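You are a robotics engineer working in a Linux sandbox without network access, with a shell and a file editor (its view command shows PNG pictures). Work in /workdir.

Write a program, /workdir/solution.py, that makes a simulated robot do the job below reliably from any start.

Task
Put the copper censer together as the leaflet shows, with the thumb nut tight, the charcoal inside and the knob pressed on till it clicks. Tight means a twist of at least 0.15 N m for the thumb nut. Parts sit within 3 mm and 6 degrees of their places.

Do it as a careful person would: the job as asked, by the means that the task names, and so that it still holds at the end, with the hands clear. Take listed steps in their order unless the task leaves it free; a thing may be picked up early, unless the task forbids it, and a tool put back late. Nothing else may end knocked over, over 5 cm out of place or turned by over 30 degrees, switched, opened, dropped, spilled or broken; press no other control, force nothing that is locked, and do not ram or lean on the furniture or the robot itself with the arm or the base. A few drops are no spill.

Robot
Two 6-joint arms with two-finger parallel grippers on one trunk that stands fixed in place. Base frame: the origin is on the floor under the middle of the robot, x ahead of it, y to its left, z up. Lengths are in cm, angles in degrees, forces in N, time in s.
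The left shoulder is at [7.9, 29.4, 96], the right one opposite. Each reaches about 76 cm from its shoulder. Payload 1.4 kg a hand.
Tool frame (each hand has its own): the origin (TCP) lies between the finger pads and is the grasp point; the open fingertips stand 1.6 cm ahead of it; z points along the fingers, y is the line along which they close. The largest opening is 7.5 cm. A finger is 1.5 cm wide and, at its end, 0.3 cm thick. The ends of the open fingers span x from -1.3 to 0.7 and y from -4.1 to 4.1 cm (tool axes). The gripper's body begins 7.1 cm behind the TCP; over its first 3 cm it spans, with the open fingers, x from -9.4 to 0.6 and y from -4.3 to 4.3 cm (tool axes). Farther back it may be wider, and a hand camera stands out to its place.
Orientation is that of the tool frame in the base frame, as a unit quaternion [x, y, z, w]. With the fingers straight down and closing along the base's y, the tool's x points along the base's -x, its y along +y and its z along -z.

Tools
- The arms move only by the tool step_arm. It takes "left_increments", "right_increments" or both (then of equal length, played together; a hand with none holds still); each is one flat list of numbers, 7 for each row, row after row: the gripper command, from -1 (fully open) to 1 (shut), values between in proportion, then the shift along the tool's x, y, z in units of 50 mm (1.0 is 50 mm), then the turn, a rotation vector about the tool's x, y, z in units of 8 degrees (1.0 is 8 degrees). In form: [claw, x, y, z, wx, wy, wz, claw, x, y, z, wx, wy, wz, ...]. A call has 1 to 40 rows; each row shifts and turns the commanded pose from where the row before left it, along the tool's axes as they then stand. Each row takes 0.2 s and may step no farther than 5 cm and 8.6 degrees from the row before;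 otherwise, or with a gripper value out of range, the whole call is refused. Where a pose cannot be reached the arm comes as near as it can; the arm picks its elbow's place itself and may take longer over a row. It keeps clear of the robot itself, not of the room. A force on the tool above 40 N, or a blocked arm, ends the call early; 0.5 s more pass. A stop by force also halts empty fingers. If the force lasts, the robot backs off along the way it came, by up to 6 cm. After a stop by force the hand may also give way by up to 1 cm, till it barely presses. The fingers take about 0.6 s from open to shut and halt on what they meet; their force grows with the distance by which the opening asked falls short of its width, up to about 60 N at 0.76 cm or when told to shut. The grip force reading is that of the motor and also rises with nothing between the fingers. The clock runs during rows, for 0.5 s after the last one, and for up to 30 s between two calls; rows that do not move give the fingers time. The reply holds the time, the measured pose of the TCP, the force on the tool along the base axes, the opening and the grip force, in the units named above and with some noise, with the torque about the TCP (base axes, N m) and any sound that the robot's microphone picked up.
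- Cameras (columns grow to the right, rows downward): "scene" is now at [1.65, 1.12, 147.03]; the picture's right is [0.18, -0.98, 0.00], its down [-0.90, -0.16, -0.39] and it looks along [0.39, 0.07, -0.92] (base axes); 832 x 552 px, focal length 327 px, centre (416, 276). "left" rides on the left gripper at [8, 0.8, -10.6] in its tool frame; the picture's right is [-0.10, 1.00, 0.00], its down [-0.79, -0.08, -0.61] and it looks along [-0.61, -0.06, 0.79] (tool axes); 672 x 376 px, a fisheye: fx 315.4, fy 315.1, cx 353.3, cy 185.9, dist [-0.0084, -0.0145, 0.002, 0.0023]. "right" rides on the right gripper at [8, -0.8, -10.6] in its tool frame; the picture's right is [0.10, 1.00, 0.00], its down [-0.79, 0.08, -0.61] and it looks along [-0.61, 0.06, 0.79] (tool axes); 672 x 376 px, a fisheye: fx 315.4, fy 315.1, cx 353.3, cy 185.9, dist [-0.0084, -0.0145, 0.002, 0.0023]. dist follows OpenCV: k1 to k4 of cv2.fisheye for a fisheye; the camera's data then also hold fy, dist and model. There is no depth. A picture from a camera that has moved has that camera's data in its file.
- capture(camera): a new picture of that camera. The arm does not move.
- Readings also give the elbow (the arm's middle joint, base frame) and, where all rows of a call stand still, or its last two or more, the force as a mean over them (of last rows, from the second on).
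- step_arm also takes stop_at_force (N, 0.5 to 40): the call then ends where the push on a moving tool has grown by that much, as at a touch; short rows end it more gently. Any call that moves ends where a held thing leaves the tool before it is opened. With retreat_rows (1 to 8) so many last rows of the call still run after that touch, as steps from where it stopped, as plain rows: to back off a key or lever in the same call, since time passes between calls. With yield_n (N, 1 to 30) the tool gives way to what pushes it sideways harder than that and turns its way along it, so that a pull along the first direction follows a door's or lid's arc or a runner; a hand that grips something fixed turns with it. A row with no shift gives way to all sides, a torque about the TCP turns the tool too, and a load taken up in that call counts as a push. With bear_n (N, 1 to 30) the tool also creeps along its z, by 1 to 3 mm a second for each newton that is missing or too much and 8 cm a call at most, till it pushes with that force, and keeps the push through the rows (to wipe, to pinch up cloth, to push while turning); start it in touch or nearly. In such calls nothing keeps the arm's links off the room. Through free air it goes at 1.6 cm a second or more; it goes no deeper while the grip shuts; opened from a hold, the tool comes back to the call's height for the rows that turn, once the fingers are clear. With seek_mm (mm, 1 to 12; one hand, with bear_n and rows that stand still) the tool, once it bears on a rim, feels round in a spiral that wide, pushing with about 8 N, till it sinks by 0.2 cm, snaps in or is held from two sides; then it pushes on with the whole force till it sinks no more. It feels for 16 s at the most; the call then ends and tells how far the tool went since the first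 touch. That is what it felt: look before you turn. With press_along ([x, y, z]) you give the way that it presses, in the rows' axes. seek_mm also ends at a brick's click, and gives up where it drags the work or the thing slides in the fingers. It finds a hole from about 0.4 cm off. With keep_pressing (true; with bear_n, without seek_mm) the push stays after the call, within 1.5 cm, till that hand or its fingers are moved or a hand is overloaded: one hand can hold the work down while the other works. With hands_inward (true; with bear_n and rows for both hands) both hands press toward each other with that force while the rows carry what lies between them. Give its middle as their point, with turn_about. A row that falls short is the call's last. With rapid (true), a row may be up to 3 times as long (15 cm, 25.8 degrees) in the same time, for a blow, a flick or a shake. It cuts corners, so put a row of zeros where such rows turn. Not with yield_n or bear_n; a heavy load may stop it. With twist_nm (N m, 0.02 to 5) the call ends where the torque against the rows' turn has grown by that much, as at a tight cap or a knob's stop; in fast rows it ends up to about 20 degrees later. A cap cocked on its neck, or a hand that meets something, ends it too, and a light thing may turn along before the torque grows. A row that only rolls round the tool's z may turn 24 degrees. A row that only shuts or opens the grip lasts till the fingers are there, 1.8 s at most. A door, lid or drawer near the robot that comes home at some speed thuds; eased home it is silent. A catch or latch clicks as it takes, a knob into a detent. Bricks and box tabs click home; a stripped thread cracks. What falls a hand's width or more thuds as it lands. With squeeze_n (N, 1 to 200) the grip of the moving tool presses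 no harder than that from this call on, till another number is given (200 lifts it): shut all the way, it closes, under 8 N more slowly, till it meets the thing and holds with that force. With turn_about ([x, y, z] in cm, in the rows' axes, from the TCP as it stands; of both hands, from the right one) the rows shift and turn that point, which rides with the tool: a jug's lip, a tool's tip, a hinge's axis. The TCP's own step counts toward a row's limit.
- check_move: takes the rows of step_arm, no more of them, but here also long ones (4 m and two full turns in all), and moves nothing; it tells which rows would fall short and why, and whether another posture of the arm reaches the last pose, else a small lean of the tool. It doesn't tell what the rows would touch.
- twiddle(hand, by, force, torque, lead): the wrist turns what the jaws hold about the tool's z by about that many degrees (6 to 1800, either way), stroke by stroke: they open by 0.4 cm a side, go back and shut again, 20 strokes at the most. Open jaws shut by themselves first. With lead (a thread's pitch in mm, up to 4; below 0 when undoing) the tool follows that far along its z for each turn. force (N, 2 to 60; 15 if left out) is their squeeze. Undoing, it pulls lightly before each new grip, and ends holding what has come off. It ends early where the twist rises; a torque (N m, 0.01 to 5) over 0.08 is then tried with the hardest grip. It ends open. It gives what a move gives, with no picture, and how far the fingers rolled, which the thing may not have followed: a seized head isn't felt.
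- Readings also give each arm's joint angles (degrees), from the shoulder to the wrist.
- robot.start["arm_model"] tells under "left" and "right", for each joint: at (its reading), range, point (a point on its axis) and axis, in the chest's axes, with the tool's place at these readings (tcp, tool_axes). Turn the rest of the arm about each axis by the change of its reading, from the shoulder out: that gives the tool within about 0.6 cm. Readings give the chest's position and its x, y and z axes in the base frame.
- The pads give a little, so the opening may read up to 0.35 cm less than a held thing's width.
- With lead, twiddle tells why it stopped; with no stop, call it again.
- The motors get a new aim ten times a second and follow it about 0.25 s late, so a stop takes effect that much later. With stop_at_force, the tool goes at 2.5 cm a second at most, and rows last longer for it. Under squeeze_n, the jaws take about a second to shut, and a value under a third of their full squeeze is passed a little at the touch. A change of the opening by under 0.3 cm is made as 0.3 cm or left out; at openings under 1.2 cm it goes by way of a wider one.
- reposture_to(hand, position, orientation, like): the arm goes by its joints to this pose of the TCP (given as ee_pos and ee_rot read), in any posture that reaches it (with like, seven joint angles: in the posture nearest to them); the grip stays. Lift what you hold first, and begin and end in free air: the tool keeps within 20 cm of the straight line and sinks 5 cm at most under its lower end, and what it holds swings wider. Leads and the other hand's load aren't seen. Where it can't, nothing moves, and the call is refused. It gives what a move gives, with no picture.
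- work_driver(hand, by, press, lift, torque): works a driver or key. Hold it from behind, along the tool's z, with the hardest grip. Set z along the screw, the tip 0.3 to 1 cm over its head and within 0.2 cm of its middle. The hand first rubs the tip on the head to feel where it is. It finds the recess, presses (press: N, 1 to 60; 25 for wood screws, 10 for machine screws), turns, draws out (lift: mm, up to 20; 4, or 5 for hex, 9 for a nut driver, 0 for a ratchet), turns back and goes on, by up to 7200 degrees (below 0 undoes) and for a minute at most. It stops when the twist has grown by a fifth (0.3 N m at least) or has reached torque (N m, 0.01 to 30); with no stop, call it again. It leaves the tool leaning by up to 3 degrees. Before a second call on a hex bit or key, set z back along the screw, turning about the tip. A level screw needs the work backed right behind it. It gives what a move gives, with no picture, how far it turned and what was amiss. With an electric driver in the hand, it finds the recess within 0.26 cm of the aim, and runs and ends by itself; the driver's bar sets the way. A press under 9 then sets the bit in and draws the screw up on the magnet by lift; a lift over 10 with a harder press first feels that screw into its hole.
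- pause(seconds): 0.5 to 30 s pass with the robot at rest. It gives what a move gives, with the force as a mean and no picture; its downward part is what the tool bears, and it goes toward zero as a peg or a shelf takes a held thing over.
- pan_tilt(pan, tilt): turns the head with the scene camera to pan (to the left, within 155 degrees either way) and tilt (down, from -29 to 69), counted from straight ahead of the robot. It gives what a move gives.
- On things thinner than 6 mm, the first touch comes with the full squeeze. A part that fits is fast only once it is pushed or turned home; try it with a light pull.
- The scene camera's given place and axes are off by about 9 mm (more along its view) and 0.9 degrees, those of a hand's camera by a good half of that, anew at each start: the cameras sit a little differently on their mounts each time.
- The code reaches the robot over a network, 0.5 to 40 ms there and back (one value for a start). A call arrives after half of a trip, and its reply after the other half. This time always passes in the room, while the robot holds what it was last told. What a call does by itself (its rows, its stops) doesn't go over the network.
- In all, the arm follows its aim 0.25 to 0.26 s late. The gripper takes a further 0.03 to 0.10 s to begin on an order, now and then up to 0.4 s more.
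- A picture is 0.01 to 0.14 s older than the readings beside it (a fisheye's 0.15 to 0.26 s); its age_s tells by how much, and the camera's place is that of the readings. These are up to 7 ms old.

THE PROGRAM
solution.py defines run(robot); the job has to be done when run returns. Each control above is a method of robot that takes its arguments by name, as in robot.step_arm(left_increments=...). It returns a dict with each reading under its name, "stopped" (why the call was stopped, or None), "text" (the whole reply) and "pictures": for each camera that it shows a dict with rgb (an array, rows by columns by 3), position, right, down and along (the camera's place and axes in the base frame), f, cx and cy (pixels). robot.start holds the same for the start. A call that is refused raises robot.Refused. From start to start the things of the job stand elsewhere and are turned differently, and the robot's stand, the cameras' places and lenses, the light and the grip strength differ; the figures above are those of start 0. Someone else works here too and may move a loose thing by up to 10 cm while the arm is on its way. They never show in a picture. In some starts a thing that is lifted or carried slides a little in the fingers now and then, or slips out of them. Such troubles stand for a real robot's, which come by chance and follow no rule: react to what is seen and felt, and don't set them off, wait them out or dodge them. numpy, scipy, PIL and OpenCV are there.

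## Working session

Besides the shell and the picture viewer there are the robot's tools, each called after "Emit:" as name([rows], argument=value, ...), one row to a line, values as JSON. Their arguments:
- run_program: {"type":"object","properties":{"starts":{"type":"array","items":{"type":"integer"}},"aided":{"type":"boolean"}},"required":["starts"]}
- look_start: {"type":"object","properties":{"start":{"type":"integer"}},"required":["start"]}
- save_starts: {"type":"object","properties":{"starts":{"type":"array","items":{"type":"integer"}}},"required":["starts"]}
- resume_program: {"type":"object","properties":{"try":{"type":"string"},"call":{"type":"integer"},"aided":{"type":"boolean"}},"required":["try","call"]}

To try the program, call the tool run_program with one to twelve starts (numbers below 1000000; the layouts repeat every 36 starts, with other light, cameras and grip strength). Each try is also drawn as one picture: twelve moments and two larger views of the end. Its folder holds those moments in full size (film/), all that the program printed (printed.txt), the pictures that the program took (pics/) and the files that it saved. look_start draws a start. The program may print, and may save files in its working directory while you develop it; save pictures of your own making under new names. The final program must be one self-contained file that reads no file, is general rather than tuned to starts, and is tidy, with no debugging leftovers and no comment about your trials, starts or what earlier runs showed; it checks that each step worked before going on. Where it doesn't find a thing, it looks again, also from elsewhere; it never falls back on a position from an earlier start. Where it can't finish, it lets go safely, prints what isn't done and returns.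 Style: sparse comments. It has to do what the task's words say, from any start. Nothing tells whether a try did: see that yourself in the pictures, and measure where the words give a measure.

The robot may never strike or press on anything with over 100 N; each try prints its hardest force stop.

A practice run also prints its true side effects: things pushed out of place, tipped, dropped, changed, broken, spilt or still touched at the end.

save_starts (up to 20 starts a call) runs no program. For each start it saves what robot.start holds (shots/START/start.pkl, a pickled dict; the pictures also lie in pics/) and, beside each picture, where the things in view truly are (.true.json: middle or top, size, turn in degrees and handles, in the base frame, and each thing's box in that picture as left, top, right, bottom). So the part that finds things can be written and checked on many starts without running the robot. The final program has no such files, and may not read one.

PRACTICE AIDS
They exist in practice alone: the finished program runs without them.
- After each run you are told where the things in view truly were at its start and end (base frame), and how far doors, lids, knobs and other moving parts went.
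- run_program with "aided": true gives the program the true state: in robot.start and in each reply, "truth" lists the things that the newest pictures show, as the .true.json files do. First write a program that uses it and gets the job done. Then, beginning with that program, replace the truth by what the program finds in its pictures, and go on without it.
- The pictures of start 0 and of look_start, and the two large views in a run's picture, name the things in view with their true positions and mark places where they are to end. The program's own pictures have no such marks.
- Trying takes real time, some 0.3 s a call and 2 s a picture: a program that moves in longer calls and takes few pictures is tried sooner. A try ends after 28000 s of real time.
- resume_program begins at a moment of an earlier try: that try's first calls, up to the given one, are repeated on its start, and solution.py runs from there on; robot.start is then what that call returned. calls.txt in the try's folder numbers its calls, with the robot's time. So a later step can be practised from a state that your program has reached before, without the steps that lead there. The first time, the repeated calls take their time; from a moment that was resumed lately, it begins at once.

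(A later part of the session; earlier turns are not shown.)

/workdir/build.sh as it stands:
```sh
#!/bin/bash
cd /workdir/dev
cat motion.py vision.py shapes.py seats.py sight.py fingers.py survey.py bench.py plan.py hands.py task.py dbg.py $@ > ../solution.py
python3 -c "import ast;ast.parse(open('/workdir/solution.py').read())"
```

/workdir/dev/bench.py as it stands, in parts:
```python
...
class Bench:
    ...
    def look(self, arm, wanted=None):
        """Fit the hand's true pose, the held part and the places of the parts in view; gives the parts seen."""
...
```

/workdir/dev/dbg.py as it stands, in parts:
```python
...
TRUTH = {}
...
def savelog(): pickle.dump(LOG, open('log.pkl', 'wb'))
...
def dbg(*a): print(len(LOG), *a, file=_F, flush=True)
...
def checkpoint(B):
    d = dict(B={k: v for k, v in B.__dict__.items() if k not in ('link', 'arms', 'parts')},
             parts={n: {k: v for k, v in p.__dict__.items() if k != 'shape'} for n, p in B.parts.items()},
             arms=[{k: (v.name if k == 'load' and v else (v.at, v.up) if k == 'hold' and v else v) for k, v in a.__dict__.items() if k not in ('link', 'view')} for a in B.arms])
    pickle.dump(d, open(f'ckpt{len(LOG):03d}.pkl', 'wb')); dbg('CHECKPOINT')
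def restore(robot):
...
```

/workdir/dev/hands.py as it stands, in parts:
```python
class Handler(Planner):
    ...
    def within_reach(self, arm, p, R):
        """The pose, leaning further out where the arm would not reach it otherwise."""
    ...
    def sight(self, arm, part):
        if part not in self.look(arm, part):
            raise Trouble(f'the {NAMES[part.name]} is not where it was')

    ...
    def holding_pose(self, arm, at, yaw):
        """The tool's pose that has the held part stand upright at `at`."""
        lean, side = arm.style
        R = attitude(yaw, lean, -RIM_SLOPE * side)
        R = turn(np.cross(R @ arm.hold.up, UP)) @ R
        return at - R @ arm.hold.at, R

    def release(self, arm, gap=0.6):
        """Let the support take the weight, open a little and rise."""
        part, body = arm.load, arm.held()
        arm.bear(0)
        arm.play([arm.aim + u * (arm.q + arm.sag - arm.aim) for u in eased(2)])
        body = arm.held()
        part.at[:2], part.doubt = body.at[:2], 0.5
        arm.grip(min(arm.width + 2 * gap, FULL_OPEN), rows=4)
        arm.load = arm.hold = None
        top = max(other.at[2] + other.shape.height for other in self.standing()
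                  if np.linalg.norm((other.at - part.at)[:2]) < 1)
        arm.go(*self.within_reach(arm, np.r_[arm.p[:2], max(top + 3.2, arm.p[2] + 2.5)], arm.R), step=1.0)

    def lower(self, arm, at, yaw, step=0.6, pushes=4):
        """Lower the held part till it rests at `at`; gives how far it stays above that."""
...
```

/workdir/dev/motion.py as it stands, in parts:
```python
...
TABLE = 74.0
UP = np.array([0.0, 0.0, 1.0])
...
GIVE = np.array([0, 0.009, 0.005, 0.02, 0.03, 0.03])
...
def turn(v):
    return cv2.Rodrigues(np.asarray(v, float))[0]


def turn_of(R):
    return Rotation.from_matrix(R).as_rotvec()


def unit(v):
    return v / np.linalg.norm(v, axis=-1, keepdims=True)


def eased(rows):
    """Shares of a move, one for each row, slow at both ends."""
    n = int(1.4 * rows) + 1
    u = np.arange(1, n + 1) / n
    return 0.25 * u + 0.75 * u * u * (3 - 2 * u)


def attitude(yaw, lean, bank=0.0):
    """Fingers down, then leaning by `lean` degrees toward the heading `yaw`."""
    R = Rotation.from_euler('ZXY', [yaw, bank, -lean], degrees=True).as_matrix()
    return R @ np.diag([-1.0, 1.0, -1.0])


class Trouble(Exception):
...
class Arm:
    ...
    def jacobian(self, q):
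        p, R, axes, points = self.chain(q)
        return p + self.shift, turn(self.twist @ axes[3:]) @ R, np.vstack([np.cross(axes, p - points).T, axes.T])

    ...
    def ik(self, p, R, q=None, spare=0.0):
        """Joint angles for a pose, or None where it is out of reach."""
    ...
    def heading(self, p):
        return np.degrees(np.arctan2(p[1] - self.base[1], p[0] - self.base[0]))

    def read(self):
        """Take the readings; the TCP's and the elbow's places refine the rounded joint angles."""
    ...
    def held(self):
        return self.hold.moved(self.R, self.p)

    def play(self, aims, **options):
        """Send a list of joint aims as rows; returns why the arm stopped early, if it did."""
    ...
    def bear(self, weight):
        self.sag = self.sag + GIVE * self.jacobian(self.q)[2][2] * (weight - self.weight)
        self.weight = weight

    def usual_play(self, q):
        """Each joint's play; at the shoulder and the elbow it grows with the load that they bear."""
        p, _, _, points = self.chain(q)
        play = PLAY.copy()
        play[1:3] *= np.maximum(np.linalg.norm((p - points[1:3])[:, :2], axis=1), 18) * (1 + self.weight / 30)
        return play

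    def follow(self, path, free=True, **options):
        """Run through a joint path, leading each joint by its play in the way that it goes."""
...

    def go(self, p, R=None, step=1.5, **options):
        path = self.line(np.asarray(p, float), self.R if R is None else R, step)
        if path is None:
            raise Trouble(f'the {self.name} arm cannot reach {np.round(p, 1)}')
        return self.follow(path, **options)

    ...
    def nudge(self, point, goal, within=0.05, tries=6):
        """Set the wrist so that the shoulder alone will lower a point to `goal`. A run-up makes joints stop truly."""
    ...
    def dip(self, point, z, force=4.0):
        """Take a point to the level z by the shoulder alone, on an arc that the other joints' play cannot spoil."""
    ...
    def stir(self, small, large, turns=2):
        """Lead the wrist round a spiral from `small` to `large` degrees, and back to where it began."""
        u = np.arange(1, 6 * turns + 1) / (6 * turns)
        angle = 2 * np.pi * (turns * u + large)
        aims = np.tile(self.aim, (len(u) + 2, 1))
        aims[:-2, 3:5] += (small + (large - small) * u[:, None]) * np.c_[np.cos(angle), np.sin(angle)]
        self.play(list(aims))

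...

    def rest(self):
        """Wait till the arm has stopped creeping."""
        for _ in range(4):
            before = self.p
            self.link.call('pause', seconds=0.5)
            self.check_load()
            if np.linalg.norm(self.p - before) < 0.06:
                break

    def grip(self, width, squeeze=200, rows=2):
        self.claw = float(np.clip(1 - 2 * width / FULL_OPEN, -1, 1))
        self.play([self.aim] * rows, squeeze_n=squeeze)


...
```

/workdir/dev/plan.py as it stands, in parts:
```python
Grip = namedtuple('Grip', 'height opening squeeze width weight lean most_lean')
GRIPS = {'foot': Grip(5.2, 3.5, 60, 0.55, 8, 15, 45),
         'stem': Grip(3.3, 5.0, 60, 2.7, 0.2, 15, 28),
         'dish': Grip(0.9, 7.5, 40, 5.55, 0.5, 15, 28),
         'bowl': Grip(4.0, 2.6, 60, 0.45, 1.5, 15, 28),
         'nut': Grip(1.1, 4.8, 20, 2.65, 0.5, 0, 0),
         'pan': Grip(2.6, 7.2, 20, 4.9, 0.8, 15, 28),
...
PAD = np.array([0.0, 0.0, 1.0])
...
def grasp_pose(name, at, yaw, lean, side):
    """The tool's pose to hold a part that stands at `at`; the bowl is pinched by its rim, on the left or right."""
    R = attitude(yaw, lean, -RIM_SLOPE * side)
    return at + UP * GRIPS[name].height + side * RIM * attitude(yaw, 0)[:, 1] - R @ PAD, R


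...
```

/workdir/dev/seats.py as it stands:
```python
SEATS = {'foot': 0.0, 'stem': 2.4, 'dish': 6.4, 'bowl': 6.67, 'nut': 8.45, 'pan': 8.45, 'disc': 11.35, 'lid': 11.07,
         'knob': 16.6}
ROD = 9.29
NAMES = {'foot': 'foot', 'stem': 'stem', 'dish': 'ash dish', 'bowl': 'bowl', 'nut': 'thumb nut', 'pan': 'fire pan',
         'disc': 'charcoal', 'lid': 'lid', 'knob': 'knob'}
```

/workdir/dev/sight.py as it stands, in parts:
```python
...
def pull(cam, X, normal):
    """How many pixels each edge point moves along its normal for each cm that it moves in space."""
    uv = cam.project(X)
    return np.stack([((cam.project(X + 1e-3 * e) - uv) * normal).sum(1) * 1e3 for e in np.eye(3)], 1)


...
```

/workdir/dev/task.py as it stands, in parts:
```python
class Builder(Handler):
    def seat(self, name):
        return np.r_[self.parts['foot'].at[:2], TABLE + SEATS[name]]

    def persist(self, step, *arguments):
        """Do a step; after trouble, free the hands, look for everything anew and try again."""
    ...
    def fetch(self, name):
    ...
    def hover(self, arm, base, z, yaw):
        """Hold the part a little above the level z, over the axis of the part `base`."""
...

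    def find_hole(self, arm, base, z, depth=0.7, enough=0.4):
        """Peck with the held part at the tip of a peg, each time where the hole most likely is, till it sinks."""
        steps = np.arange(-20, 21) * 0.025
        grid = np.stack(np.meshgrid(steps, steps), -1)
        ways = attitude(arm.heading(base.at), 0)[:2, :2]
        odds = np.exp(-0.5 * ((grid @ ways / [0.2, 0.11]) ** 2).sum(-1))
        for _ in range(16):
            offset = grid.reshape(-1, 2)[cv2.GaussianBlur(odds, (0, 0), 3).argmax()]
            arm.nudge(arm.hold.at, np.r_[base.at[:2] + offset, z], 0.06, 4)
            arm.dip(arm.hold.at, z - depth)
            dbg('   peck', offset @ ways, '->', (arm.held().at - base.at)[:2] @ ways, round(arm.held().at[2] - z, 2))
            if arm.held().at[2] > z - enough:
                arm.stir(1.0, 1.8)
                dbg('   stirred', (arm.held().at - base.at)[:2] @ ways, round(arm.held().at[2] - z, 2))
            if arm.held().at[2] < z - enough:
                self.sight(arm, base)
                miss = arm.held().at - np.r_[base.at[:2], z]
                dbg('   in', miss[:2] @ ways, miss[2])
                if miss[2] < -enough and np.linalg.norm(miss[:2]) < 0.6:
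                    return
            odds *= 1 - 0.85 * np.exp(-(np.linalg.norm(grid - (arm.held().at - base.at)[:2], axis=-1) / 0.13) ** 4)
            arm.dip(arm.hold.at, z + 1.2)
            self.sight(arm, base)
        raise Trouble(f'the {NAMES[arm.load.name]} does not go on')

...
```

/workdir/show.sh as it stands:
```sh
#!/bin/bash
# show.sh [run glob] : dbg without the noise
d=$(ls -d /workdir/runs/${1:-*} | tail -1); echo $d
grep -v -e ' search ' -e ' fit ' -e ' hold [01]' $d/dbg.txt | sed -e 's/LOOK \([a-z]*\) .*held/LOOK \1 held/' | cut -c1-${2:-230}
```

View /workdir/pics/m1.png

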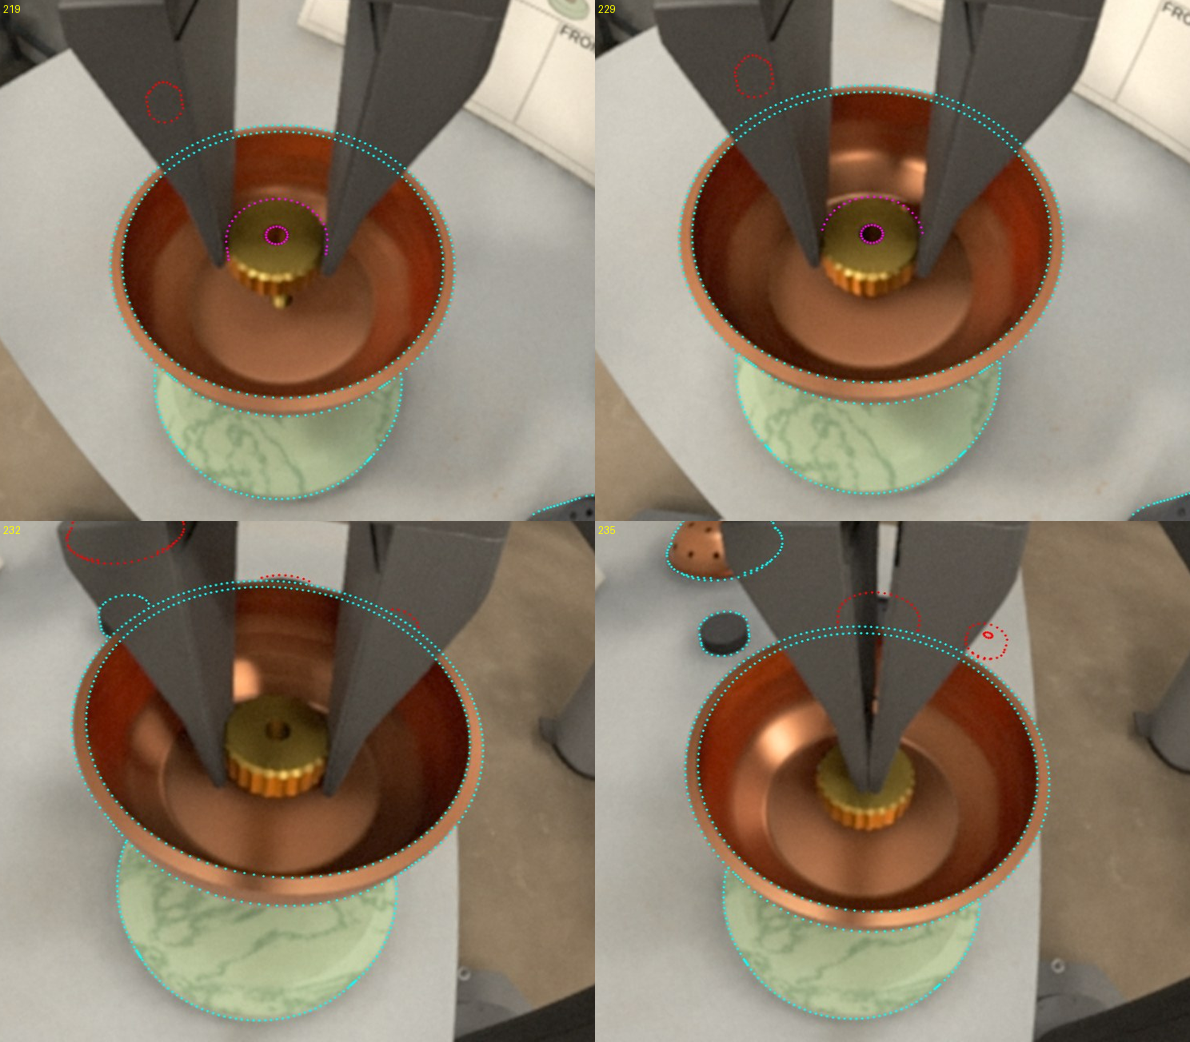

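```bash
cd /workdir; cat > dev/x4.py <<'EOF'

def orbit(arm, at, angle, p, R, rise=0.0):
    """Joint path that turns the pose (p, R) about the upright axis through `at`, easing into it from where the arm is."""
    path, q, shares = [], arm.q, eased(abs(angle) / 8)
    dp, dw = arm.p - p, turn_of(arm.R @ R.T)
    for u in shares:
        Q, fade = turn(np.radians(angle) * u * UP), max(1 - 2 * u, 0)
        q = arm.ik(at + Q @ (p + fade * dp - at) + UP * rise * u, Q @ turn(fade * dw) @ R, q)
        if q is None:
            break
        path.append(q)
    return path

def run(robot):
    try:
        B = restore(robot)
        for n, p in B.parts.items():
            if p.fitted: p.at[2] = TABLE + SEATS[n]
        arm, yaw = B.persist(B.fetch, 'nut')
        foot = B.parts['foot']
        dbg('hold', arm.hold.at, arm.hold.up, arm.limits)
        B.hover(arm, foot, TABLE + ROD, yaw)
        for off in (0, 0.1, -0.1):
            arm.nudge(arm.hold.at, np.r_[foot.at[:2] + off * unit(foot.at[:2] - arm.base), TABLE + ROD], 0.06, 4)
            arm.dip(arm.hold.at, TABLE + ROD - 0.8, 3)
            dbg('peck', arm.held().at - np.r_[foot.at[:2], TABLE + ROD])
            arm.stir(1.0, 1.8)
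            B.look(arm); dbg('stirred', arm.held().at - np.r_[foot.at[:2], TABLE + ROD], TRUTH['nut'])
            if TRUTH['nut']['foot_top_z'][0] < 83.15: break
            arm.dip(arm.hold.at, TABLE + ROD + 1.2); B.look(arm)
        checkpoint(B)
        nut = B.parts['nut']
        def tell(what):
            s = B.link.state; n = arm.name
            dbg(what, 'true', TRUTH['nut']['centre'], TRUTH['nut']['foot_top_z'], TRUTH['nut']['yaw'], TRUTH['nut']['tilt'], 'foot', TRUTH['foot']['centre'], TRUTH['foot']['yaw'], 'bowl', TRUTH['bowl']['yaw'], 'pad', arm.p + arm.R @ PAD - np.r_[foot.at[:2], TABLE], 'tilt', np.degrees(arm.R[:2, 2]), 'lag', arm.aim - arm.q - arm.sag, 'T', s[n + '_ft_torque'], 'w', arm.width)
        for k in range(9):
            arm.follow(orbit(arm, foot.at, arm.q[5] - 104, arm.p, arm.R, -0.15), False)
            B.look(arm); tell('turned')
            z = TRUTH['nut']['foot_top_z'][0]
            arm.play([arm.aim + u * (arm.q + arm.sag - arm.aim) for u in eased(2)])
            arm.grip(3.9, rows=3)
            arm.load = arm.hold = None
            nut.at, nut.fitted = np.r_[foot.at[:2], z], True
            p, R = grasp_pose('nut', nut.at - UP * 0.2, np.degrees(np.arctan2(-arm.R[1, 0], -arm.R[0, 0])), 0, 0)
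            arm.follow(orbit(arm, foot.at, arm.q[5] + 104, p, R))
            B.look(arm); tell('back')
            arm.nudge(PAD, np.r_[foot.at[:2], (arm.p + arm.R @ PAD)[2]], 0.15, 2)
            arm.grip(0, 15, 6)
            tell('gripped')
    except Trouble as e: print('TROUBLE', e); dbg('TROUBLE', e)
    finally: savelog()
EOF
./build.sh ck.py x4.py
```

```text
(no output)
```

Emit:
resume_program(try="018_start32", call=197, aided=true)

```text
start 32: the program ran to its end; ended at 567 s after 119 calls; force stops 0; side effects: censer nut is still touched; picture: runs/022_start32/film.png
truly, at the start (base frame, cm): onyx censer foot middle [49.3, -2.3, 78.7], turned -26.0 degrees; turned stem middle [37.2, 25.1, 76.0], turned -97.0 degrees; brass ash dish middle [40.1, 10.9, 74.6], turned -162.0 degrees; copper bowl middle [57.2, 16.6, 76.5], turned -3.0 degrees; iron fire pan middle [41.2, -20.0, 75.6], turned 174.0 degrees; charcoal disc middle [51.2, -19.5, 74.6], turned -118.0 degrees; pierced lid middle [55.8, -30.7, 77.2], turned -43.0 degrees; thumb nut middle [34.1, -22.6, 74.7], turned -8.0 degrees; wooden knob middle [48.6, 15.1, 75.2], turned -136.0 degrees
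truly, at the end (base frame, cm): onyx censer foot middle [39.6, -3.9, 78.7], turned -20.0 degrees; turned stem middle [39.6, -3.9, 78.4], turned -132.0 degrees; brass ash dish middle [39.6, -3.9, 81.0], turned -174.0 degrees; copper bowl middle [39.6, -3.9, 83.2], turned -20.0 degrees; iron fire pan middle [41.2, -20.0, 75.6], turned 174.0 degrees; charcoal disc middle [51.2, -19.5, 74.6], turned -118.0 degrees; pierced lid middle [55.8, -30.7, 77.2], turned -43.0 degrees; thumb nut middle [39.6, -3.9, 83.3], turned 163.0 degrees; wooden knob middle [48.6, 15.1, 75.2], turned -136.0 degrees; leaflet middle [74.2, -4.0, 87.3], turned -90.0 degrees
```

```bash
cd /workdir; ./show.sh 022* 320 | grep -v -e ' nudge' -e ' dip ' -e 'LOOK' | tail -n +9
```

```text
208    width 2.61 moved [-0.04 -0.07  0.02]
209    lift [-0.34 -0.07 -0.27] [-0.04 -0.57  0.22  0.15  0.1  -0.41]
211 hold [-0.18  0.03  2.28] [ 0.02 -0.   -1.  ] [[-148.  173.]
 [ -88.  118.]
 [   2.  175.]
 [ -88.   88.]
 [   2.  178.]
 [-118.  118.]]
211 travel right [39.62 -4.04 89.57] z 89.77686920241024 margin 0.1 28
212    at [-0.15 -0.04 -0.35] [-0.26  0.31  1.18] sag [-0.17 -0.55  0.22  0.15  0.1  -0.41]
218    over [-0.05 -0.06 -0.21]
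224 peck [-0.02 -0.01 -0.44]
227 stirred [-0.01  0.04 -0.31] {'name': 'thumb nut', 'centre': [39.6, -3.9, 83.8], 'size': [2.7, 2.7, 1.4], 'yaw': 22.0, 'tilt': 0, 'foot_top_z': [83.1, 84.5]}
227 CHECKPOINT
230 turned true [39.6, -3.9, 83.8] [83.1, 84.5] -81.0 0 foot [39.6, -3.9, 78.7] -20.0 bowl -35.0 pad [-0.05  0.06 10.18] tilt [-2.42  2.07] lag [-0.61 -1.87  0.93 -0.16 -0.4   1.78] T [0.1, -0.18, 0.07] w 2.58
235 back true [39.6, -3.9, 83.8] [83.1, 84.5] -81.0 0 foot [39.6, -3.9, 78.7] -20.0 bowl -35.0 pad [-0.08 -0.07  9.93] tilt [-0.36  0.33] lag [ 0.59 -1.67  1.01 -0.93  0.61 -0.75] T [-0.02, 0.05, -0.04] w 3.87
236 gripped true [39.6, -3.9, 83.8] [83.1, 84.5] -81.0 0 foot [39.6, -3.9, 78.7] -20.0 bowl -35.0 pad [ 0.02 -0.    9.99] tilt [0.26 0.72] lag [ 0.56 -1.12  0.19  0.05  0.47 -0.26] T [-0.03, 0.06, -0.1] w 2.61
239 turned true [39.6, -3.9, 83.7] [83.0, 84.4] 83.0 0 foot [39.6, -3.9, 78.7] -20.0 bowl -35.0 pad [-0.04  0.03  9.93] tilt [-0.6  -0.98] lag [-0.44 -1.76  0.66 -0.79 -0.34  1.34] T [-0.1, 0.0, 0.04] w 2.61
244 back true [39.6, -3.9, 83.7] [83.0, 84.4] 83.0 0 foot [39.6, -3.9, 78.7] -20.0 bowl -35.0 pad [-0.12  0.09  9.77] tilt [-0.34  0.58] lag [ 0.43 -1.76  1.13 -0.94 -0.75 -0.75] T [-0.05, 0.0, -0.04] w 3.93
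246 gripped true [39.6, -3.9, 83.7] [83.0, 84.4] 83.0 0 foot [39.6, -3.9, 78.7] -20.0 bowl -35.0 pad [ 0.07 -0.07  9.78] tilt [0.12 0.17] lag [ 0.07 -0.06  0.01  0.1   0.74 -0.08] T [0.01, 0.12, 0.04] w 2.61
249 turned true [39.6, -3.9, 83.7] [83.0, 84.4] -108.0 0 foot [39.6, -3.9, 78.7] -20.0 bowl -35.0 pad [ 0.05 -0.13  9.69] tilt [-0.13 -0.8 ] lag [-0.31 -1.75  0.76 -0.9  -0.88  1.02] T [0.06, -0.16, 0.07] w 2.58
254 back true [39.6, -3.9, 83.7] [83.0, 84.4] -109.0 0 foot [39.6, -3.9, 78.7] -20.0 bowl -35.0 pad [-0.15 -0.04  9.64] tilt [-0.3   0.46] lag [ 0.55 -1.71  0.91 -0.76 -0.8  -0.72] T [-0.04, 0.01, -0.06] w 3.87
255 gripped true [39.6, -3.9, 83.7] [83.0, 84.4] -109.0 0 foot [39.6, -3.9, 78.7] -20.0 bowl -35.0 pad [-0.08  0.07  9.62] tilt [-0.13  0.66] lag [ 0.51 -1.71  0.87 -0.46 -0.77 -0.52] T [-0.07, 0.02, -0.09] w 2.61
258 turned true [39.6, -3.9, 83.6] [82.9, 84.3] 54.0 0 foot [39.6, -3.9, 78.7] -20.0 bowl -35.0 pad [ 0.04 -0.14  9.54] tilt [-0.55 -1.28] lag [-0.48 -2.2   1.48 -1.6  -0.64  1.07] T [0.02, -0.19, 0.06] w 2.61
263 back true [39.6, -3.9, 83.6] [82.9, 84.3] 54.0 0 foot [39.6, -3.9, 78.7] -20.0 bowl -35.0 pad [-0.17  0.12  9.62] tilt [-0.31  0.45] lag [ 0.36 -1.73  1.01 -0.8  -0.82 -0.83] T [-0.06, 0.01, -0.06] w 3.93
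265 gripped true [39.6, -3.9, 83.6] [82.9, 84.3] 54.0 0 foot [39.6, -3.9, 78.7] -20.0 bowl -35.0 pad [ 0.08 -0.12  9.66] tilt [ 0.2  -0.14] lag [ 0.14 -0.12  0.14 -0.06  0.78 -0.11] T [-0.04, 0.02, -0.04] w 2.61
268 turned true [39.6, -3.9, 83.5] [82.8, 84.2] -137.0 0 foot [39.6, -3.9, 78.7] -20.0 bowl -35.0 pad [-0.   -0.05  9.62] tilt [-0.23 -0.37] lag [-0.31 -1.71  0.73 -0.94 -0.72  0.86] T [-0.03, -0.05, 0.09] w 2.58
273 back true [39.6, -3.9, 83.5] [82.8, 84.2] -137.0 0 foot [39.6, -3.9, 78.7] -20.0 bowl -35.0 pad [-0.13  0.17  9.37] tilt [-0.42  0.47] lag [ 0.39 -1.97  1.25 -0.86 -0.69 -1.06] T [-0.05, 0.01, -0.04] w 3.87
275 gripped true [39.6, -3.9, 83.5] [82.8, 84.2] -137.0 0 foot [39.6, -3.9, 78.7] -20.0 bowl -35.0 pad [ 0.05 -0.05  9.37] tilt [ 0.07 -0.19] lag [ 0.04 -0.11  0.04 -0.04  0.7  -0.1 ] T [0.05, 0.05, 0.0] w 2.64
278 turned true [39.6, -3.9, 83.5] [82.8, 84.2] 29.0 0 foot [39.6, -3.9, 78.7] -20.0 bowl -35.0 pad [-0.01 -0.06  9.3 ] tilt [-0.41 -0.41] lag [-0.37 -2.2   1.39 -1.38 -0.57  1.13] T [0.0, -0.11, 0.05] w 2.64
283 back true [39.6, -3.9, 83.5] [82.8, 84.2] 29.0 0 foot [39.6, -3.9, 78.7] -20.0 bowl -35.0 pad [-0.33  0.11  9.57] tilt [-0.45  0.49] lag [ 0.26 -1.75  1.02 -0.86 -0.76 -0.89] T [-0.09, 0.01, -0.03] w 3.93
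285 gripped true [39.6, -3.9, 83.5] [82.8, 84.2] 29.0 0 foot [39.6, -3.9, 78.7] -20.0 bowl -35.0 pad [-0.01 -0.06  9.62] tilt [ 0.29 -0.02] lag [ 0.09 -0.11  0.12  0.82  0.78 -0.05] T [0.06, 0.04, -0.01] w 2.58
288 turned true [39.6, -3.9, 83.4] [82.7, 84.1] -167.0 0 foot [39.6, -3.9, 78.7] -20.0 bowl -35.0 pad [ 0.03 -0.12  9.57] tilt [-0.73 -0.74] lag [-0.35 -2.1   1.24 -1.41 -0.71  0.88] T [-0.1, -0.02, 0.07] w 2.58
293 back true [39.6, -3.9, 83.4] [82.7, 84.1] -167.0 0 foot [39.6, -3.9, 78.7] -20.0 bowl -28.0 pad [-0.12  0.07  9.31] tilt [-0.1   0.38] lag [ 0.46 -1.85  1.04 -0.64 -0.88 -0.89] T [-0.06, 0.02, -0.06] w 3.87
295 gripped true [39.6, -3.9, 83.4] [82.7, 84.1] -167.0 0 foot [39.6, -3.9, 78.7] -20.0 bowl -28.0 pad [ 0.06 -0.07  9.33] tilt [0.26 0.02] lag [ 0.08 -0.09  0.12 -0.01  0.79 -0.08] T [0.01, 0.07, 0.01] w 2.64
298 turned true [39.6, -3.9, 83.4] [82.7, 84.1] -2.0 0 foot [39.6, -3.9, 78.7] -20.0 bowl -28.0 pad [ 0.01 -0.09  9.26] tilt [-0.56 -0.92] lag [-0.43 -2.2   1.42 -1.42 -1.05  0.76] T [-0.03, -0.1, 0.07] w 2.64
303 back true [39.6, -3.9, 83.4] [82.7, 84.1] -2.0 0 foot [39.6, -3.9, 78.7] -20.0 bowl -23.0 pad [-0.21  0.2   9.46] tilt [-0.24  0.56] lag [ 0.19 -1.78  1.02 -0.59 -1.05 -0.87] T [-0.08, 0.0, -0.04] w 3.93
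306 gripped true [39.6, -3.9, 83.4] [82.7, 84.1] -2.0 0 foot [39.6, -3.9, 78.7] -20.0 bowl -23.0 pad [-0.01 -0.03  9.51] tilt [ 0.34 -0.27] lag [-0.06 -0.07  0.12 -0.1   0.63 -0.04] T [0.08, -0.03, 0.02] w 2.58
309 turned true [39.6, -3.9, 83.3] [82.6, 84.0] 163.0 0 foot [39.6, -3.9, 78.7] -20.0 bowl -23.0 pad [ 0.02 -0.06  9.41] tilt [-0.68 -0.51] lag [-0.47 -2.32  1.58 -1.56 -0.63  0.81] T [-0.01, -0.09, 0.03] w 2.58
314 back true [39.6, -3.9, 83.3] [82.6, 84.0] 163.0 0 foot [39.6, -3.9, 78.7] -20.0 bowl -20.0 pad [-0.19  0.24  9.42] tilt [-0.19  0.51] lag [ 0.15 -1.87  1.31 -0.79 -0.87 -1.13] T [-0.07, 0.03, -0.05] w 3.87
316 gripped true [39.6, -3.9, 83.3] [82.6, 84.0] 163.0 0 foot [39.6, -3.9, 78.7] -20.0 bowl -20.0 pad [-0.    0.    9.48] tilt [ 0.41 -0.27] lag [ 0.   -0.06  0.05 -0.1   0.68 -0.11] T [0.08, 0.07, 0.05] w 2.61
```

```bash
cd /workdir
python3 - <<'EOF'
s=open('/workdir/dev/x4.py').read()
a=s.index("        for k in range(9):")
b=s.index("    except Trouble")
s=s[:a]+'''        def pull():
            z = arm.held().at[2]
            arm.dip(arm.hold.at, z + 1.0, 3); B.look(arm); dbg('pull', arm.held().at[2] - z); tell('pulled')
            up = arm.held().at[2] - z
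            if up > .5:
                arm.nudge(arm.hold.at, np.r_[foot.at[:2], TABLE + ROD], 0.06, 4)
            arm.dip(arm.hold.at, TABLE + ROD - 0.8, 3); tell('down')
        pull()
        arm.follow(orbit(arm, foot.at, -40, arm.p, arm.R, -0.1), False); pull()
        for k in range(15):
            if k < 11:
                arm.follow(orbit(arm, foot.at, arm.q[5] - 108, arm.p, arm.R, -0.15), False)
            else:
                path = orbit(arm, foot.at, arm.q[5] - 108, arm.p, arm.R, -0.15)
                for i in range(0, len(path), 10):
                    arm.follow(path[i:i + 10], False); s = B.link.state
                    dbg('    part', arm.q[5], 'lag', arm.aim - arm.q - arm.sag, s[arm.name + '_ft_torque'], s[arm.name + '_wrist_force'])
            if k == 0: pull()
            if k > 9: B.look(arm); tell('turned')
            z = 83.1 - min(.06 * k, .65)
            arm.play([arm.aim + u * (arm.q + arm.sag - arm.aim) for u in eased(2)])
            arm.grip(3.9, rows=3)
            arm.load = arm.hold = None
            nut.at, nut.fitted = np.r_[foot.at[:2], z], True
            p, R = grasp_pose('nut', nut.at - UP * 0.2, np.degrees(np.arctan2(-arm.R[1, 0], -arm.R[0, 0])), 0, 0)
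            arm.follow(orbit(arm, foot.at, arm.q[5] + 108, p, R))
            if k % 3 == 0 or k > 9: B.look(arm); tell('back')
            if k == 9: checkpoint(B)
            arm.grip(0, 15, 6)
'''+s[b:]
open('/workdir/dev/x4.py','w').write(s)
EOF
./build.sh ck.py x4.py
```

```text
(no output)
```

Emit:
resume_program(try="018_start32", call=197, aided=true)

```text
start 32: the program ran to its end; ended at 735 s after 170 calls; force stops 0; side effects: censer bowl is still touched; picture: runs/023_start32/film.png
truly, at the start (base frame, cm): onyx censer foot middle [49.3, -2.3, 78.7], turned -26.0 degrees; turned stem middle [37.2, 25.1, 76.0], turned -97.0 degrees; brass ash dish middle [40.1, 10.9, 74.6], turned -162.0 degrees; copper bowl middle [57.2, 16.6, 76.5], turned -3.0 degrees; iron fire pan middle [41.2, -20.0, 75.6], turned 174.0 degrees; charcoal disc middle [51.2, -19.5, 74.6], turned -118.0 degrees; pierced lid middle [55.8, -30.7, 77.2], turned -43.0 degrees; thumb nut middle [34.1, -22.6, 74.7], turned -8.0 degrees; wooden knob middle [48.6, 15.1, 75.2], turned -136.0 degrees
truly, at the end (base frame, cm): onyx censer foot middle [34.8, -2.4, 78.7], turned -172.0 degrees; turned stem middle [34.9, -2.4, 78.4], turned 82.0 degrees; brass ash dish middle [34.8, -2.5, 81.0], turned 10.0 degrees; copper bowl middle [34.8, -2.5, 83.2], turned 144.0 degrees; iron fire pan middle [41.2, -20.0, 75.6], turned 174.0 degrees; pierced lid middle [55.8, -30.7, 77.2], turned -43.0 degrees; thumb nut middle [34.8, -2.4, 83.2], turned 149.0 degrees; wooden knob middle [48.6, 15.1, 75.2], turned -136.0 degrees; leaflet middle [74.2, -4.0, 87.3], turned -90.0 degrees
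```

```bash
cd /workdir; ./show.sh 023* 320 | grep -v -e ' nudge' -e ' dip ' -e 'LOOK' | tail -n +17
```

```text
213 travel right [39.71 -3.97 89.56] z 89.79472843842674 margin 0.1 28
214    at [-0.1  -0.09 -0.03] [-0.32  0.19 -0.04] sag [-0.09 -0.72  0.23 -0.07  0.1  -0.42]
219    over [-0.06 -0.01 -0.  ]
224 peck [-0.05 -0.07 -0.38]
227 stirred [ 0.    0.02 -0.25] {'name': 'thumb nut', 'centre': [39.6, -3.9, 83.8], 'size': [2.7, 2.7, 1.4], 'yaw': 15.0, 'tilt': 0, 'foot_top_z': [83.1, 84.5]}
227 CHECKPOINT
230 pull 1.0223925065885595
230 pulled true [39.8, -3.8, 84.8] [84.1, 85.5] 15.0 1 foot [39.6, -3.9, 78.7] -20.0 bowl -35.0 pad [ 0.23  0.19 11.17] tilt [ 1.12 -1.61] lag [-0.01 -1.18 -0.62  0.51  0.09  0.  ] T [0.0, 0.01, -0.01] w 2.61
233 down true [39.3, -4.1, 84.0] [83.2, 84.8] 16.0 4 foot [39.6, -3.9, 78.7] -20.0 bowl -35.0 pad [-0.25 -0.25 10.23] tilt [-0.18 -2.8 ] lag [-0.1   2.97 -0.73  0.07 -0.1   0.01] T [0.06, -0.06, -0.04] w 2.61
237 pull 1.4955480580449034
237 pulled true [39.5, -3.8, 85.4] [84.5, 86.2] -24.0 6 foot [39.6, -3.9, 78.7] -20.0 bowl -35.0 pad [ 0.    0.15 11.73] tilt [-0.09 -1.25] lag [-0.09 -1.23 -0.04  0.05 -0.15 -0.03] T [0.0, 0.06, 0.01] w 2.61
242 down true [39.3, -4.2, 84.0] [83.2, 84.9] -23.0 6 foot [39.6, -3.9, 78.7] -20.0 bowl -35.0 pad [-0.34 -0.24 10.31] tilt [-0.59 -2.57] lag [-0.08  2.86 -0.23 -0.04  0.04 -0.03] T [0.05, -0.11, -0.03] w 2.61
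246 pull 1.4576666198058632
246 pulled true [38.8, -4.1, 85.0] [84.2, 85.9] -96.0 5 foot [39.6, -3.9, 78.7] -20.0 bowl -35.0 pad [-0.74 -0.19 11.37] tilt [-1.81 -0.1 ] lag [-0.12 -1.27 -0.1  -0.14 -0.06 -0.08] T [0.01, 0.01, -0.04] w 2.61
252 down true [39.5, -4.0, 83.8] [83.1, 84.5] -94.0 0 foot [39.5, -4.0, 78.7] -21.0 bowl -35.0 pad [-0.07 -0.07 10.02] tilt [-0.82 -0.33] lag [-0.    2.77  0.01  0.32 -0.1  -0.  ] T [0.01, -0.04, -0.04] w 2.61
257 back true [39.5, -4.0, 83.8] [83.1, 84.5] -93.0 0 foot [39.5, -4.0, 78.7] -20.0 bowl -35.0 pad [-0.42 -0.1   9.85] tilt [-0.91  0.36] lag [ 0.46 -1.47  0.98 -1.07 -0.56 -0.75] T [-0.05, -0.05, -0.05] w 3.9
274 back true [39.5, -4.0, 83.6] [82.9, 84.3] 15.0 0 foot [39.5, -4.0, 78.7] -21.0 bowl -35.0 pad [0.04 0.11 9.69] tilt [-0.21  0.18] lag [ 0.45 -1.6   1.1  -1.   -0.59 -0.73] T [-0.04, -0.02, -0.03] w 3.9
291 back true [39.5, -4.0, 83.5] [82.8, 84.2] 129.0 0 foot [39.5, -4.0, 78.7] -21.0 bowl -35.0 pad [-0.04  0.05  9.64] tilt [-0.09  0.21] lag [ 0.42 -1.37  0.96 -0.95 -0.48 -0.79] T [-0.08, 0.02, -0.03] w 3.87
308 back true [39.5, -3.9, 83.3] [82.6, 84.0] -123.0 0 foot [39.5, -3.9, 78.7] -21.0 bowl -35.0 pad [-0.    0.08  9.43] tilt [-0.13  0.05] lag [ 0.44 -1.35  0.98 -0.96 -0.52 -0.67] T [-0.06, -0.03, -0.03] w 3.93
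308 CHECKPOINT
312 turned true [39.5, -3.9, 83.2] [82.5, 83.9] 40.0 0 foot [39.5, -3.9, 78.7] -21.0 bowl -35.0 pad [ 0.16 -0.23  9.44] tilt [-0.27 -0.88] lag [-0.2  -1.83  1.49 -1.74  0.81  0.78] T [-0.11, 0.12, 0.07] w 2.55
318 back true [39.5, -3.9, 83.2] [82.5, 83.9] 40.0 0 foot [39.5, -3.9, 78.7] -21.0 bowl -35.0 pad [-0.08  0.18  9.32] tilt [-0.48  0.66] lag [ 0.45 -1.45  1.43 -1.38 -0.4  -0.68] T [-0.08, 0.0, -0.08] w 3.87
320     part -54.829294073059515 lag [-0.21  1.31 -0.65  0.13  0.52  1.31] [-0.02, 0.08, 0.06] [-3.4, -4.1, 0.4]
321     part 13.617490715068358 lag [-0.23 -1.51  1.24 -1.77  0.86  1.27] [0.18, 0.04, 0.08] [5.3, 3.3, -0.1]
322     part 75.42145031466055 lag [-0.5  -1.5   1.21 -1.24  0.47  1.95] [0.03, -0.06, 0.19] [4.0, 3.5, 0.1]
323     part 95.98497973422253 lag [-0.32 -1.32  0.88 -0.99 -0.68  1.13] [-0.08, 0.0, 0.14] [5.1, 3.5, -0.4]
325 turned true [39.5, -3.9, 83.2] [82.5, 83.9] -110.0 0 foot [39.5, -3.9, 78.7] -21.0 bowl -35.0 pad [ 0.18 -0.33  9.35] tilt [ 0.49 -1.34] lag [-0.32 -1.29  0.82 -0.97 -0.68  0.94] T [-0.09, 0.03, 0.13] w 2.58
330 back true [39.5, -3.9, 83.2] [82.5, 83.9] -110.0 0 foot [39.5, -3.9, 78.7] -21.0 bowl -35.0 pad [-0.2   0.02  9.28] tilt [-0.37  0.77] lag [ 0.47 -1.37  1.22 -1.21 -0.51 -0.79] T [-0.06, -0.02, 0.0] w 3.87
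332     part -55.30927298093156 lag [-0.64  1.43 -0.78  0.86  1.15  1.71] [-0.05, 0.06, 0.11] [-4.4, -3.5, 0.6]
333     part 12.90077363691055 lag [-0.67 -0.65  1.57  1.44  0.93  2.14] [0.17, -0.24, 0.27] [4.8, 4.0, 1.3]
334   ! step_arm stopped in row 8 (right hand): the held thing left the tool; the commanded pose is now the measured one {'stopped in row 8 (right hand)': 'the held thing left the tool; the commanded pose is now the measured one'}
334     part 53.60896788048726 lag [-0. -0. -0. -0. -0. -0.] [-0.07, -0.09, 0.06] [0.2, 1.3, 1.8]
335     part 95.93125391687036 lag [-0.27 -1.41  1.67  0.89 -1.    1.21] [-0.09, -0.07, 0.05] [5.3, 4.4, 1.4]
337 turned true [38.9, -3.0, 83.2] [82.5, 83.9] 179.0 0 foot [38.9, -3.0, 78.7] -101.0 bowl -116.0 pad [ 1.96 -0.58  9.54] tilt [ 2.54 -0.1 ] lag [-0.26 -1.41  1.66  0.88 -0.94  1.04] T [-0.13, -0.05, 0.08] w 0.0
342 back true [39.9, 1.1, 84.4] [83.2, 85.6] 87.0 20 foot [40.3, 2.6, 80.1] 128.0 bowl 115.0 pad [-0.35  1.29 10.98] tilt [0.36 3.49] lag [-0.21 -0.25  1.41 -1.28  1.43 -0.37] T [0.03, 0.33, -0.03] w 2.73
344     part -55.904824800909836 lag [-1.4   1.37 -1.11  3.14  2.33  1.63] [0.04, 0.08, 0.06] [-4.2, -0.1, 1.7]
345     part 12.430437883374946 lag [-0.63 -0.64  1.57  4.37  1.3   0.82] [0.13, -0.03, 0.03] [4.5, 6.3, 2.1]
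346     part 74.5770839492884 lag [-0.65 -2.65  2.08 -0.53 -1.03  0.9 ] [-0.07, 0.01, 0.06] [5.5, 4.2, 1.7]
347     part 94.30201101384348 lag [ 0.21 -2.13  0.91  0.88 -1.55  0.89] [-0.02, -0.06, 0.07] [5.4, 2.6, 1.8]
349 turned true [40.0, -1.9, 84.5] [83.1, 85.8] 57.0 32 foot [41.5, 0.0, 80.6] 101.0 bowl 87.0 pad [-1.77 -1.86  9.78] tilt [-5.6 -4.3] lag [ 0.21 -2.14  0.9   0.88 -1.44  0.79] T [-0.06, -0.05, 0.02] w 0.09
354 back true [35.5, -0.8, 83.2] [82.5, 83.9] 142.0 0 foot [35.5, -0.8, 78.7] 177.0 bowl 169.0 pad [0.67 2.59 9.95] tilt [2.56 5.52] lag [-0.57 -0.66  1.52  0.74  0.99 -0.93] T [-0.06, 0.13, -0.36] w 3.93
356   ! step_arm stopped in row 3 (right hand): the held thing left the tool; the commanded pose is now the measured one {'stopped in row 3 (right hand)': 'the held thing left the tool; the commanded pose is now the measured one'}
356     part -89.60139149165542 lag [-0. -0.  0.  0. -0.  0.] [-0.2, 0.18, -0.11] [-1.0, 1.0, 3.3]
357   ! step_arm stopped in row 5 (right hand): the held thing left the tool; the commanded pose is now the measured one {'stopped in row 5 (right hand)': 'the held thing left the tool; the commanded pose is now the measured one'}
357     part -63.30443206775284 lag [-0. -0.  0.  0. -0.  0.] [0.09, 0.16, 0.06] [-0.8, -1.0, 1.5]
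358     part 73.38489372609803 lag [-1.56 -0.16  2.81  2.87  4.87  1.21] [0.0, -0.05, 0.16] [5.4, 7.7, 6.6]
359     part 93.00266100548717 lag [-0.48 -0.01  2.44  5.19  3.33  1.32] [0.0, -0.07, 0.19] [6.7, 5.9, 5.6]
361 turned true [43.7, 0.3, 83.6] [82.7, 84.5] 10.0 5 foot [43.9, 0.6, 79.1] 53.0 bowl -4.0 pad [ 0.5   0.84 11.22] tilt [0.21 2.7 ] lag [-0.49 -0.01  2.43  5.18  3.34  0.94] T [-0.06, -0.11, 0.16] w 0.3
366 back true [35.5, -0.6, 83.2] [82.5, 83.9] 127.0 0 foot [35.5, -0.6, 78.7] 166.0 bowl 121.0 pad [ 1.14  1.97 10.98] tilt [3.79 4.2 ] lag [-0.25 -0.07  1.91  1.1   0.81 -1.21] T [-0.02, 0.11, -0.33] w 3.93
```

```bash
cd /workdir
python3 - <<'EOF'
import re
s=open('/workdir/dev/motion.py').read()
s=s.replace('''    def go(self, p, R=None''','''    def orbit(self, centre, roll, p, R, rise=0.0):
        """Joint path that turns the pose (p, R) about an upright axis till the last joint reads about `roll`."""
        path, q, angle = [], self.q, self.q[5] - roll
        off, askew = self.p - p, turn_of(self.R @ R.T)
        for u in eased(abs(angle) / 8):
            Q, fade = turn(np.radians(angle) * u * UP), max(1 - 2 * u, 0)
            q = self.ik(centre + Q @ (p + fade * off - centre) + UP * rise * u, Q @ turn(fade * askew) @ R, q)
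            if q is None:
                break
            path.append(q)
        if not path:
            raise Trouble(f'the {self.name} arm has no room to turn')
        return path

    def yaw(self):
        return np.degrees(np.arctan2(-self.R[0, 1], self.R[1, 1]))

    def go(self, p, R=None''')
s=s.replace('''    def rest(self):''','''    def press(self, point, force):
        """Push straight down with a point of the tool: each joint's aim leads by what its share of the force needs."""
        _, R, J = self.jacobian(self.q)
        lever = -(J[:3] + np.cross(J[3:].T, R @ point).T)[2]
        load = GIVE * lever * force
        goal = self.q + self.sag + load + np.clip(load, -self.usual_play(self.q), self.usual_play(self.q))
        return self.play([self.aim + u * (goal - self.aim) for u in eased(max(np.abs(goal - self.aim).max(), 2))])

    def rest(self):''')
open('/workdir/dev/motion.py','w').write(s)

s=open('/workdir/dev/plan.py').read()
s=s.replace("'nut': Grip(1.1, 4.8, 20, 2.65","'nut': Grip(1.1, 4.8, 50, 2.6")
open('/workdir/dev/plan.py','w').write(s)

s=open('/workdir/dev/hands.py').read()
s=s.replace('''        arm.bear(0)
        arm.play([arm.aim + u * (arm.q + arm.sag - arm.aim) for u in eased(2)])
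        body = arm.held()''','''        arm.bear(0)
        arm.press(PAD, 0)
        body = arm.held()''')
open('/workdir/dev/hands.py','w').write(s)

s=open('/workdir/dev/task.py').read()
a=s.index("    def find_hole(")
s=s[:a]+'''    def find_hole(self, arm, base, z, yaw, test):
        """Peck with the held part at the level z, each time where it most likely goes in, till the test says so."""
        steps = np.arange(-20, 21) * 0.025
        grid = np.stack(np.meshgrid(steps, steps), -1)
        ways = attitude(arm.heading(base.at), 0)[:2, :2]
        odds = np.exp(-0.5 * ((grid @ ways / [0.2, 0.11]) ** 2).sum(-1))
        for _ in range(16):
            offset = grid.reshape(-1, 2)[cv2.GaussianBlur(odds, (0, 0), 3).argmax()]
            arm.nudge(arm.hold.at, np.r_[base.at[:2] + offset, z], 0.06, 4)
            arm.dip(arm.hold.at, z - 0.7)
            tried = (arm.held().at - base.at)[:2]
            dbg('   peck', offset @ ways, '->', tried @ ways, round(arm.held().at[2] - z, 2))
            if test(arm, base, z):
                return
            odds *= 1 - 0.85 * np.exp(-(np.linalg.norm(grid - tried, axis=-1) / 0.13) ** 4)
            arm.dip(arm.hold.at, z + 1.2)
            self.sight(arm, base)
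            p, R = self.within_reach(arm, *self.holding_pose(arm, np.r_[base.at[:2], z + 1.5], yaw))
            if np.linalg.norm(turn_of(R @ arm.R.T)) > np.radians(3):
                arm.go(p, R)
                self.sight(arm, base)
        raise Trouble(f'the {NAMES[arm.load.name]} does not go on')

    def sunk(self, arm, base, z):
        if arm.held().at[2] > z - 0.4:
            arm.stir(1.0, 1.8)
            dbg('   stirred', arm.held().at - np.r_[base.at[:2], z])
        if arm.held().at[2] > z - 0.4:
            return False
        self.sight(arm, base)
        miss = arm.held().at - np.r_[base.at[:2], z]
        dbg('   in', miss)
        return miss[2] < -0.4 and np.linalg.norm(miss[:2]) < 0.6

    def thread(self, name):
        arm, yaw = self.fetch(name)
        part, foot = arm.load, self.parts['foot']
        self.hover(arm, foot, TABLE + ROD, yaw)
        self.find_hole(arm, foot, TABLE + ROD, yaw, self.sunk)
        arm.grip(0, GRIPS[name].squeeze / 4)
        self.lower(arm, self.seat(name), yaw)
        self.look(arm)
        part.at, part.fitted = self.seat(name), True
        self.release(arm)
        part.at = self.seat(name)
        self.look(arm)
        checkpoint(self)

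    def caught(self, arm, base, z):
        """Turn the nut on the rod's tip; a light pull then tells whether the thread has taken it."""
        arm.stir(1.0, 1.8)
        arm.follow(arm.orbit(arm.held().at, STROKE, arm.p, arm.R, -0.15), False)
        level = arm.held().at[2]
        arm.dip(arm.hold.at, level + 1.0, 3)
        dbg('   pull', level - z, arm.held().at[2] - level)
        return arm.held().at[2] < level + 0.55

    def start_nut(self):
        arm, yaw = self.fetch('nut')
        nut, foot = arm.load, self.parts['foot']
        self.hover(arm, foot, TABLE + ROD, yaw)
        self.find_hole(arm, foot, TABLE + ROD, yaw, self.caught)
        arm.bear(0)
        arm.press(PAD, 0)
        arm.grip(TURNING_WIDTH, rows=3)
        arm.load = arm.hold = None
        nut.at, nut.fitted = np.r_[foot.at[:2], TABLE + ROD - 0.22], True
        return arm

    def tighten(self, arm):
        nut, foot = self.parts['nut'], self.parts['foot']
        for stroke in range(18):
            arm.follow(arm.orbit(nut.at, -STROKE, *grasp_pose('nut', nut.at - UP * 0.15, arm.yaw(), 0, 0)))
            if stroke % 3 == 0 or stroke > 9:
                self.sight(arm, foot)
                tell(self, arm, 'back')
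            if stroke == 9: checkpoint(self)
            arm.nudge(PAD, np.r_[nut.at[:2], (arm.p + arm.R @ PAD)[2]], 0.25, 2)
            arm.grip(0, GRIPS['nut'].squeeze, 5)
            if abs(arm.width - GRIPS['nut'].width) > 0.3:
                raise Trouble('the fingers missed the thumb nut')
            begun = arm.q[5]
            stopped = arm.follow(arm.orbit(nut.at, STROKE, arm.p, arm.R, -0.12), False, twist_nm=0.15)
            nut.at[2] = max(nut.at[2] - PITCH * (arm.q[5] - begun) / 360, TABLE + SEATS['nut'])
            dbg('   stroke', stroke, round(arm.q[5] - begun), stopped, 'lag', arm.aim - arm.q - arm.sag, self.link.state[arm.name + '_ft_torque'], arm.width)
            if stroke > 9: self.look(arm); tell(self, arm, 'turned')
            arm.press(PAD, 0)
            arm.grip(TURNING_WIDTH, rows=3)
            if stroke > 12: break
'''
open('/workdir/dev/task.py','w').write(s)
open('/workdir/dev/seats.py','a').write("PITCH, STROKE, TURNING_WIDTH = 0.1, 106, 4.0\n")
open('/workdir/dev/dbg.py','a').write('''def tell(B, arm, what):
    if not TRUTH: return
    T, s = TRUTH, B.link.state
    dbg(what, 'nut', T['nut']['centre'], T['nut']['foot_top_z'][0], T['nut']['yaw'], T['nut']['tilt'], 'foot', T['foot']['centre'], T['foot']['yaw'], 'rel', (T['nut']['yaw'] - T['foot']['yaw']) % 360, 'pad', arm.p + arm.R @ PAD - np.r_[B.parts['foot'].at[:2], TABLE], 'tilt', np.degrees(arm.R[:2, 2]), 'w', arm.width)
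''')
open('/workdir/dev/x4.py','w').write('''
def run(robot):
    try:
        B = restore(robot)
        for n, p in B.parts.items():
            if p.fitted: p.at[2] = TABLE + SEATS[n]
        arm = B.persist(B.start_nut)
        B.tighten(arm)
    except Trouble as e: print('TROUBLE', e); dbg('TROUBLE', e)
    finally: savelog()
''')
EOF
./build.sh ck.py x4.py
```

```text
(no output)
```

Emit:
resume_program(try="018_start32", call=197, aided=true)

```text
start 32: the program ran to its end; ended at 657 s after 128 calls; force stops 0; side effects: none; picture: runs/024_start32/film.png
truly, at the start (base frame, cm): onyx censer foot middle [49.3, -2.3, 78.7], turned -26.0 degrees; turned stem middle [37.2, 25.1, 76.0], turned -97.0 degrees; brass ash dish middle [40.1, 10.9, 74.6], turned -162.0 degrees; copper bowl middle [57.2, 16.6, 76.5], turned -3.0 degrees; iron fire pan middle [41.2, -20.0, 75.6], turned 174.0 degrees; charcoal disc middle [51.2, -19.5, 74.6], turned -118.0 degrees; pierced lid middle [55.8, -30.7, 77.2], turned -43.0 degrees; thumb nut middle [34.1, -22.6, 74.7], turned -8.0 degrees; wooden knob middle [48.6, 15.1, 75.2], turned -136.0 degrees
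truly, at the end (base frame, cm): onyx censer foot middle [39.2, -4.8, 78.7], turned -150.0 degrees; turned stem middle [39.2, -4.8, 78.4], turned 97.0 degrees; brass ash dish middle [39.2, -4.8, 81.0], turned 54.0 degrees; copper bowl middle [39.2, -4.8, 83.2], turned -164.0 degrees; iron fire pan middle [41.2, -20.0, 75.6], turned 174.0 degrees; charcoal disc middle [51.2, -19.5, 74.6], turned -118.0 degrees; pierced lid middle [55.8, -30.7, 77.2], turned -43.0 degrees; thumb nut middle [39.2, -4.8, 83.2], turned -161.0 degrees; wooden knob middle [48.6, 15.1, 75.2], turned -136.0 degrees; leaflet middle [74.2, -4.0, 87.3], turned -90.0 degrees
```

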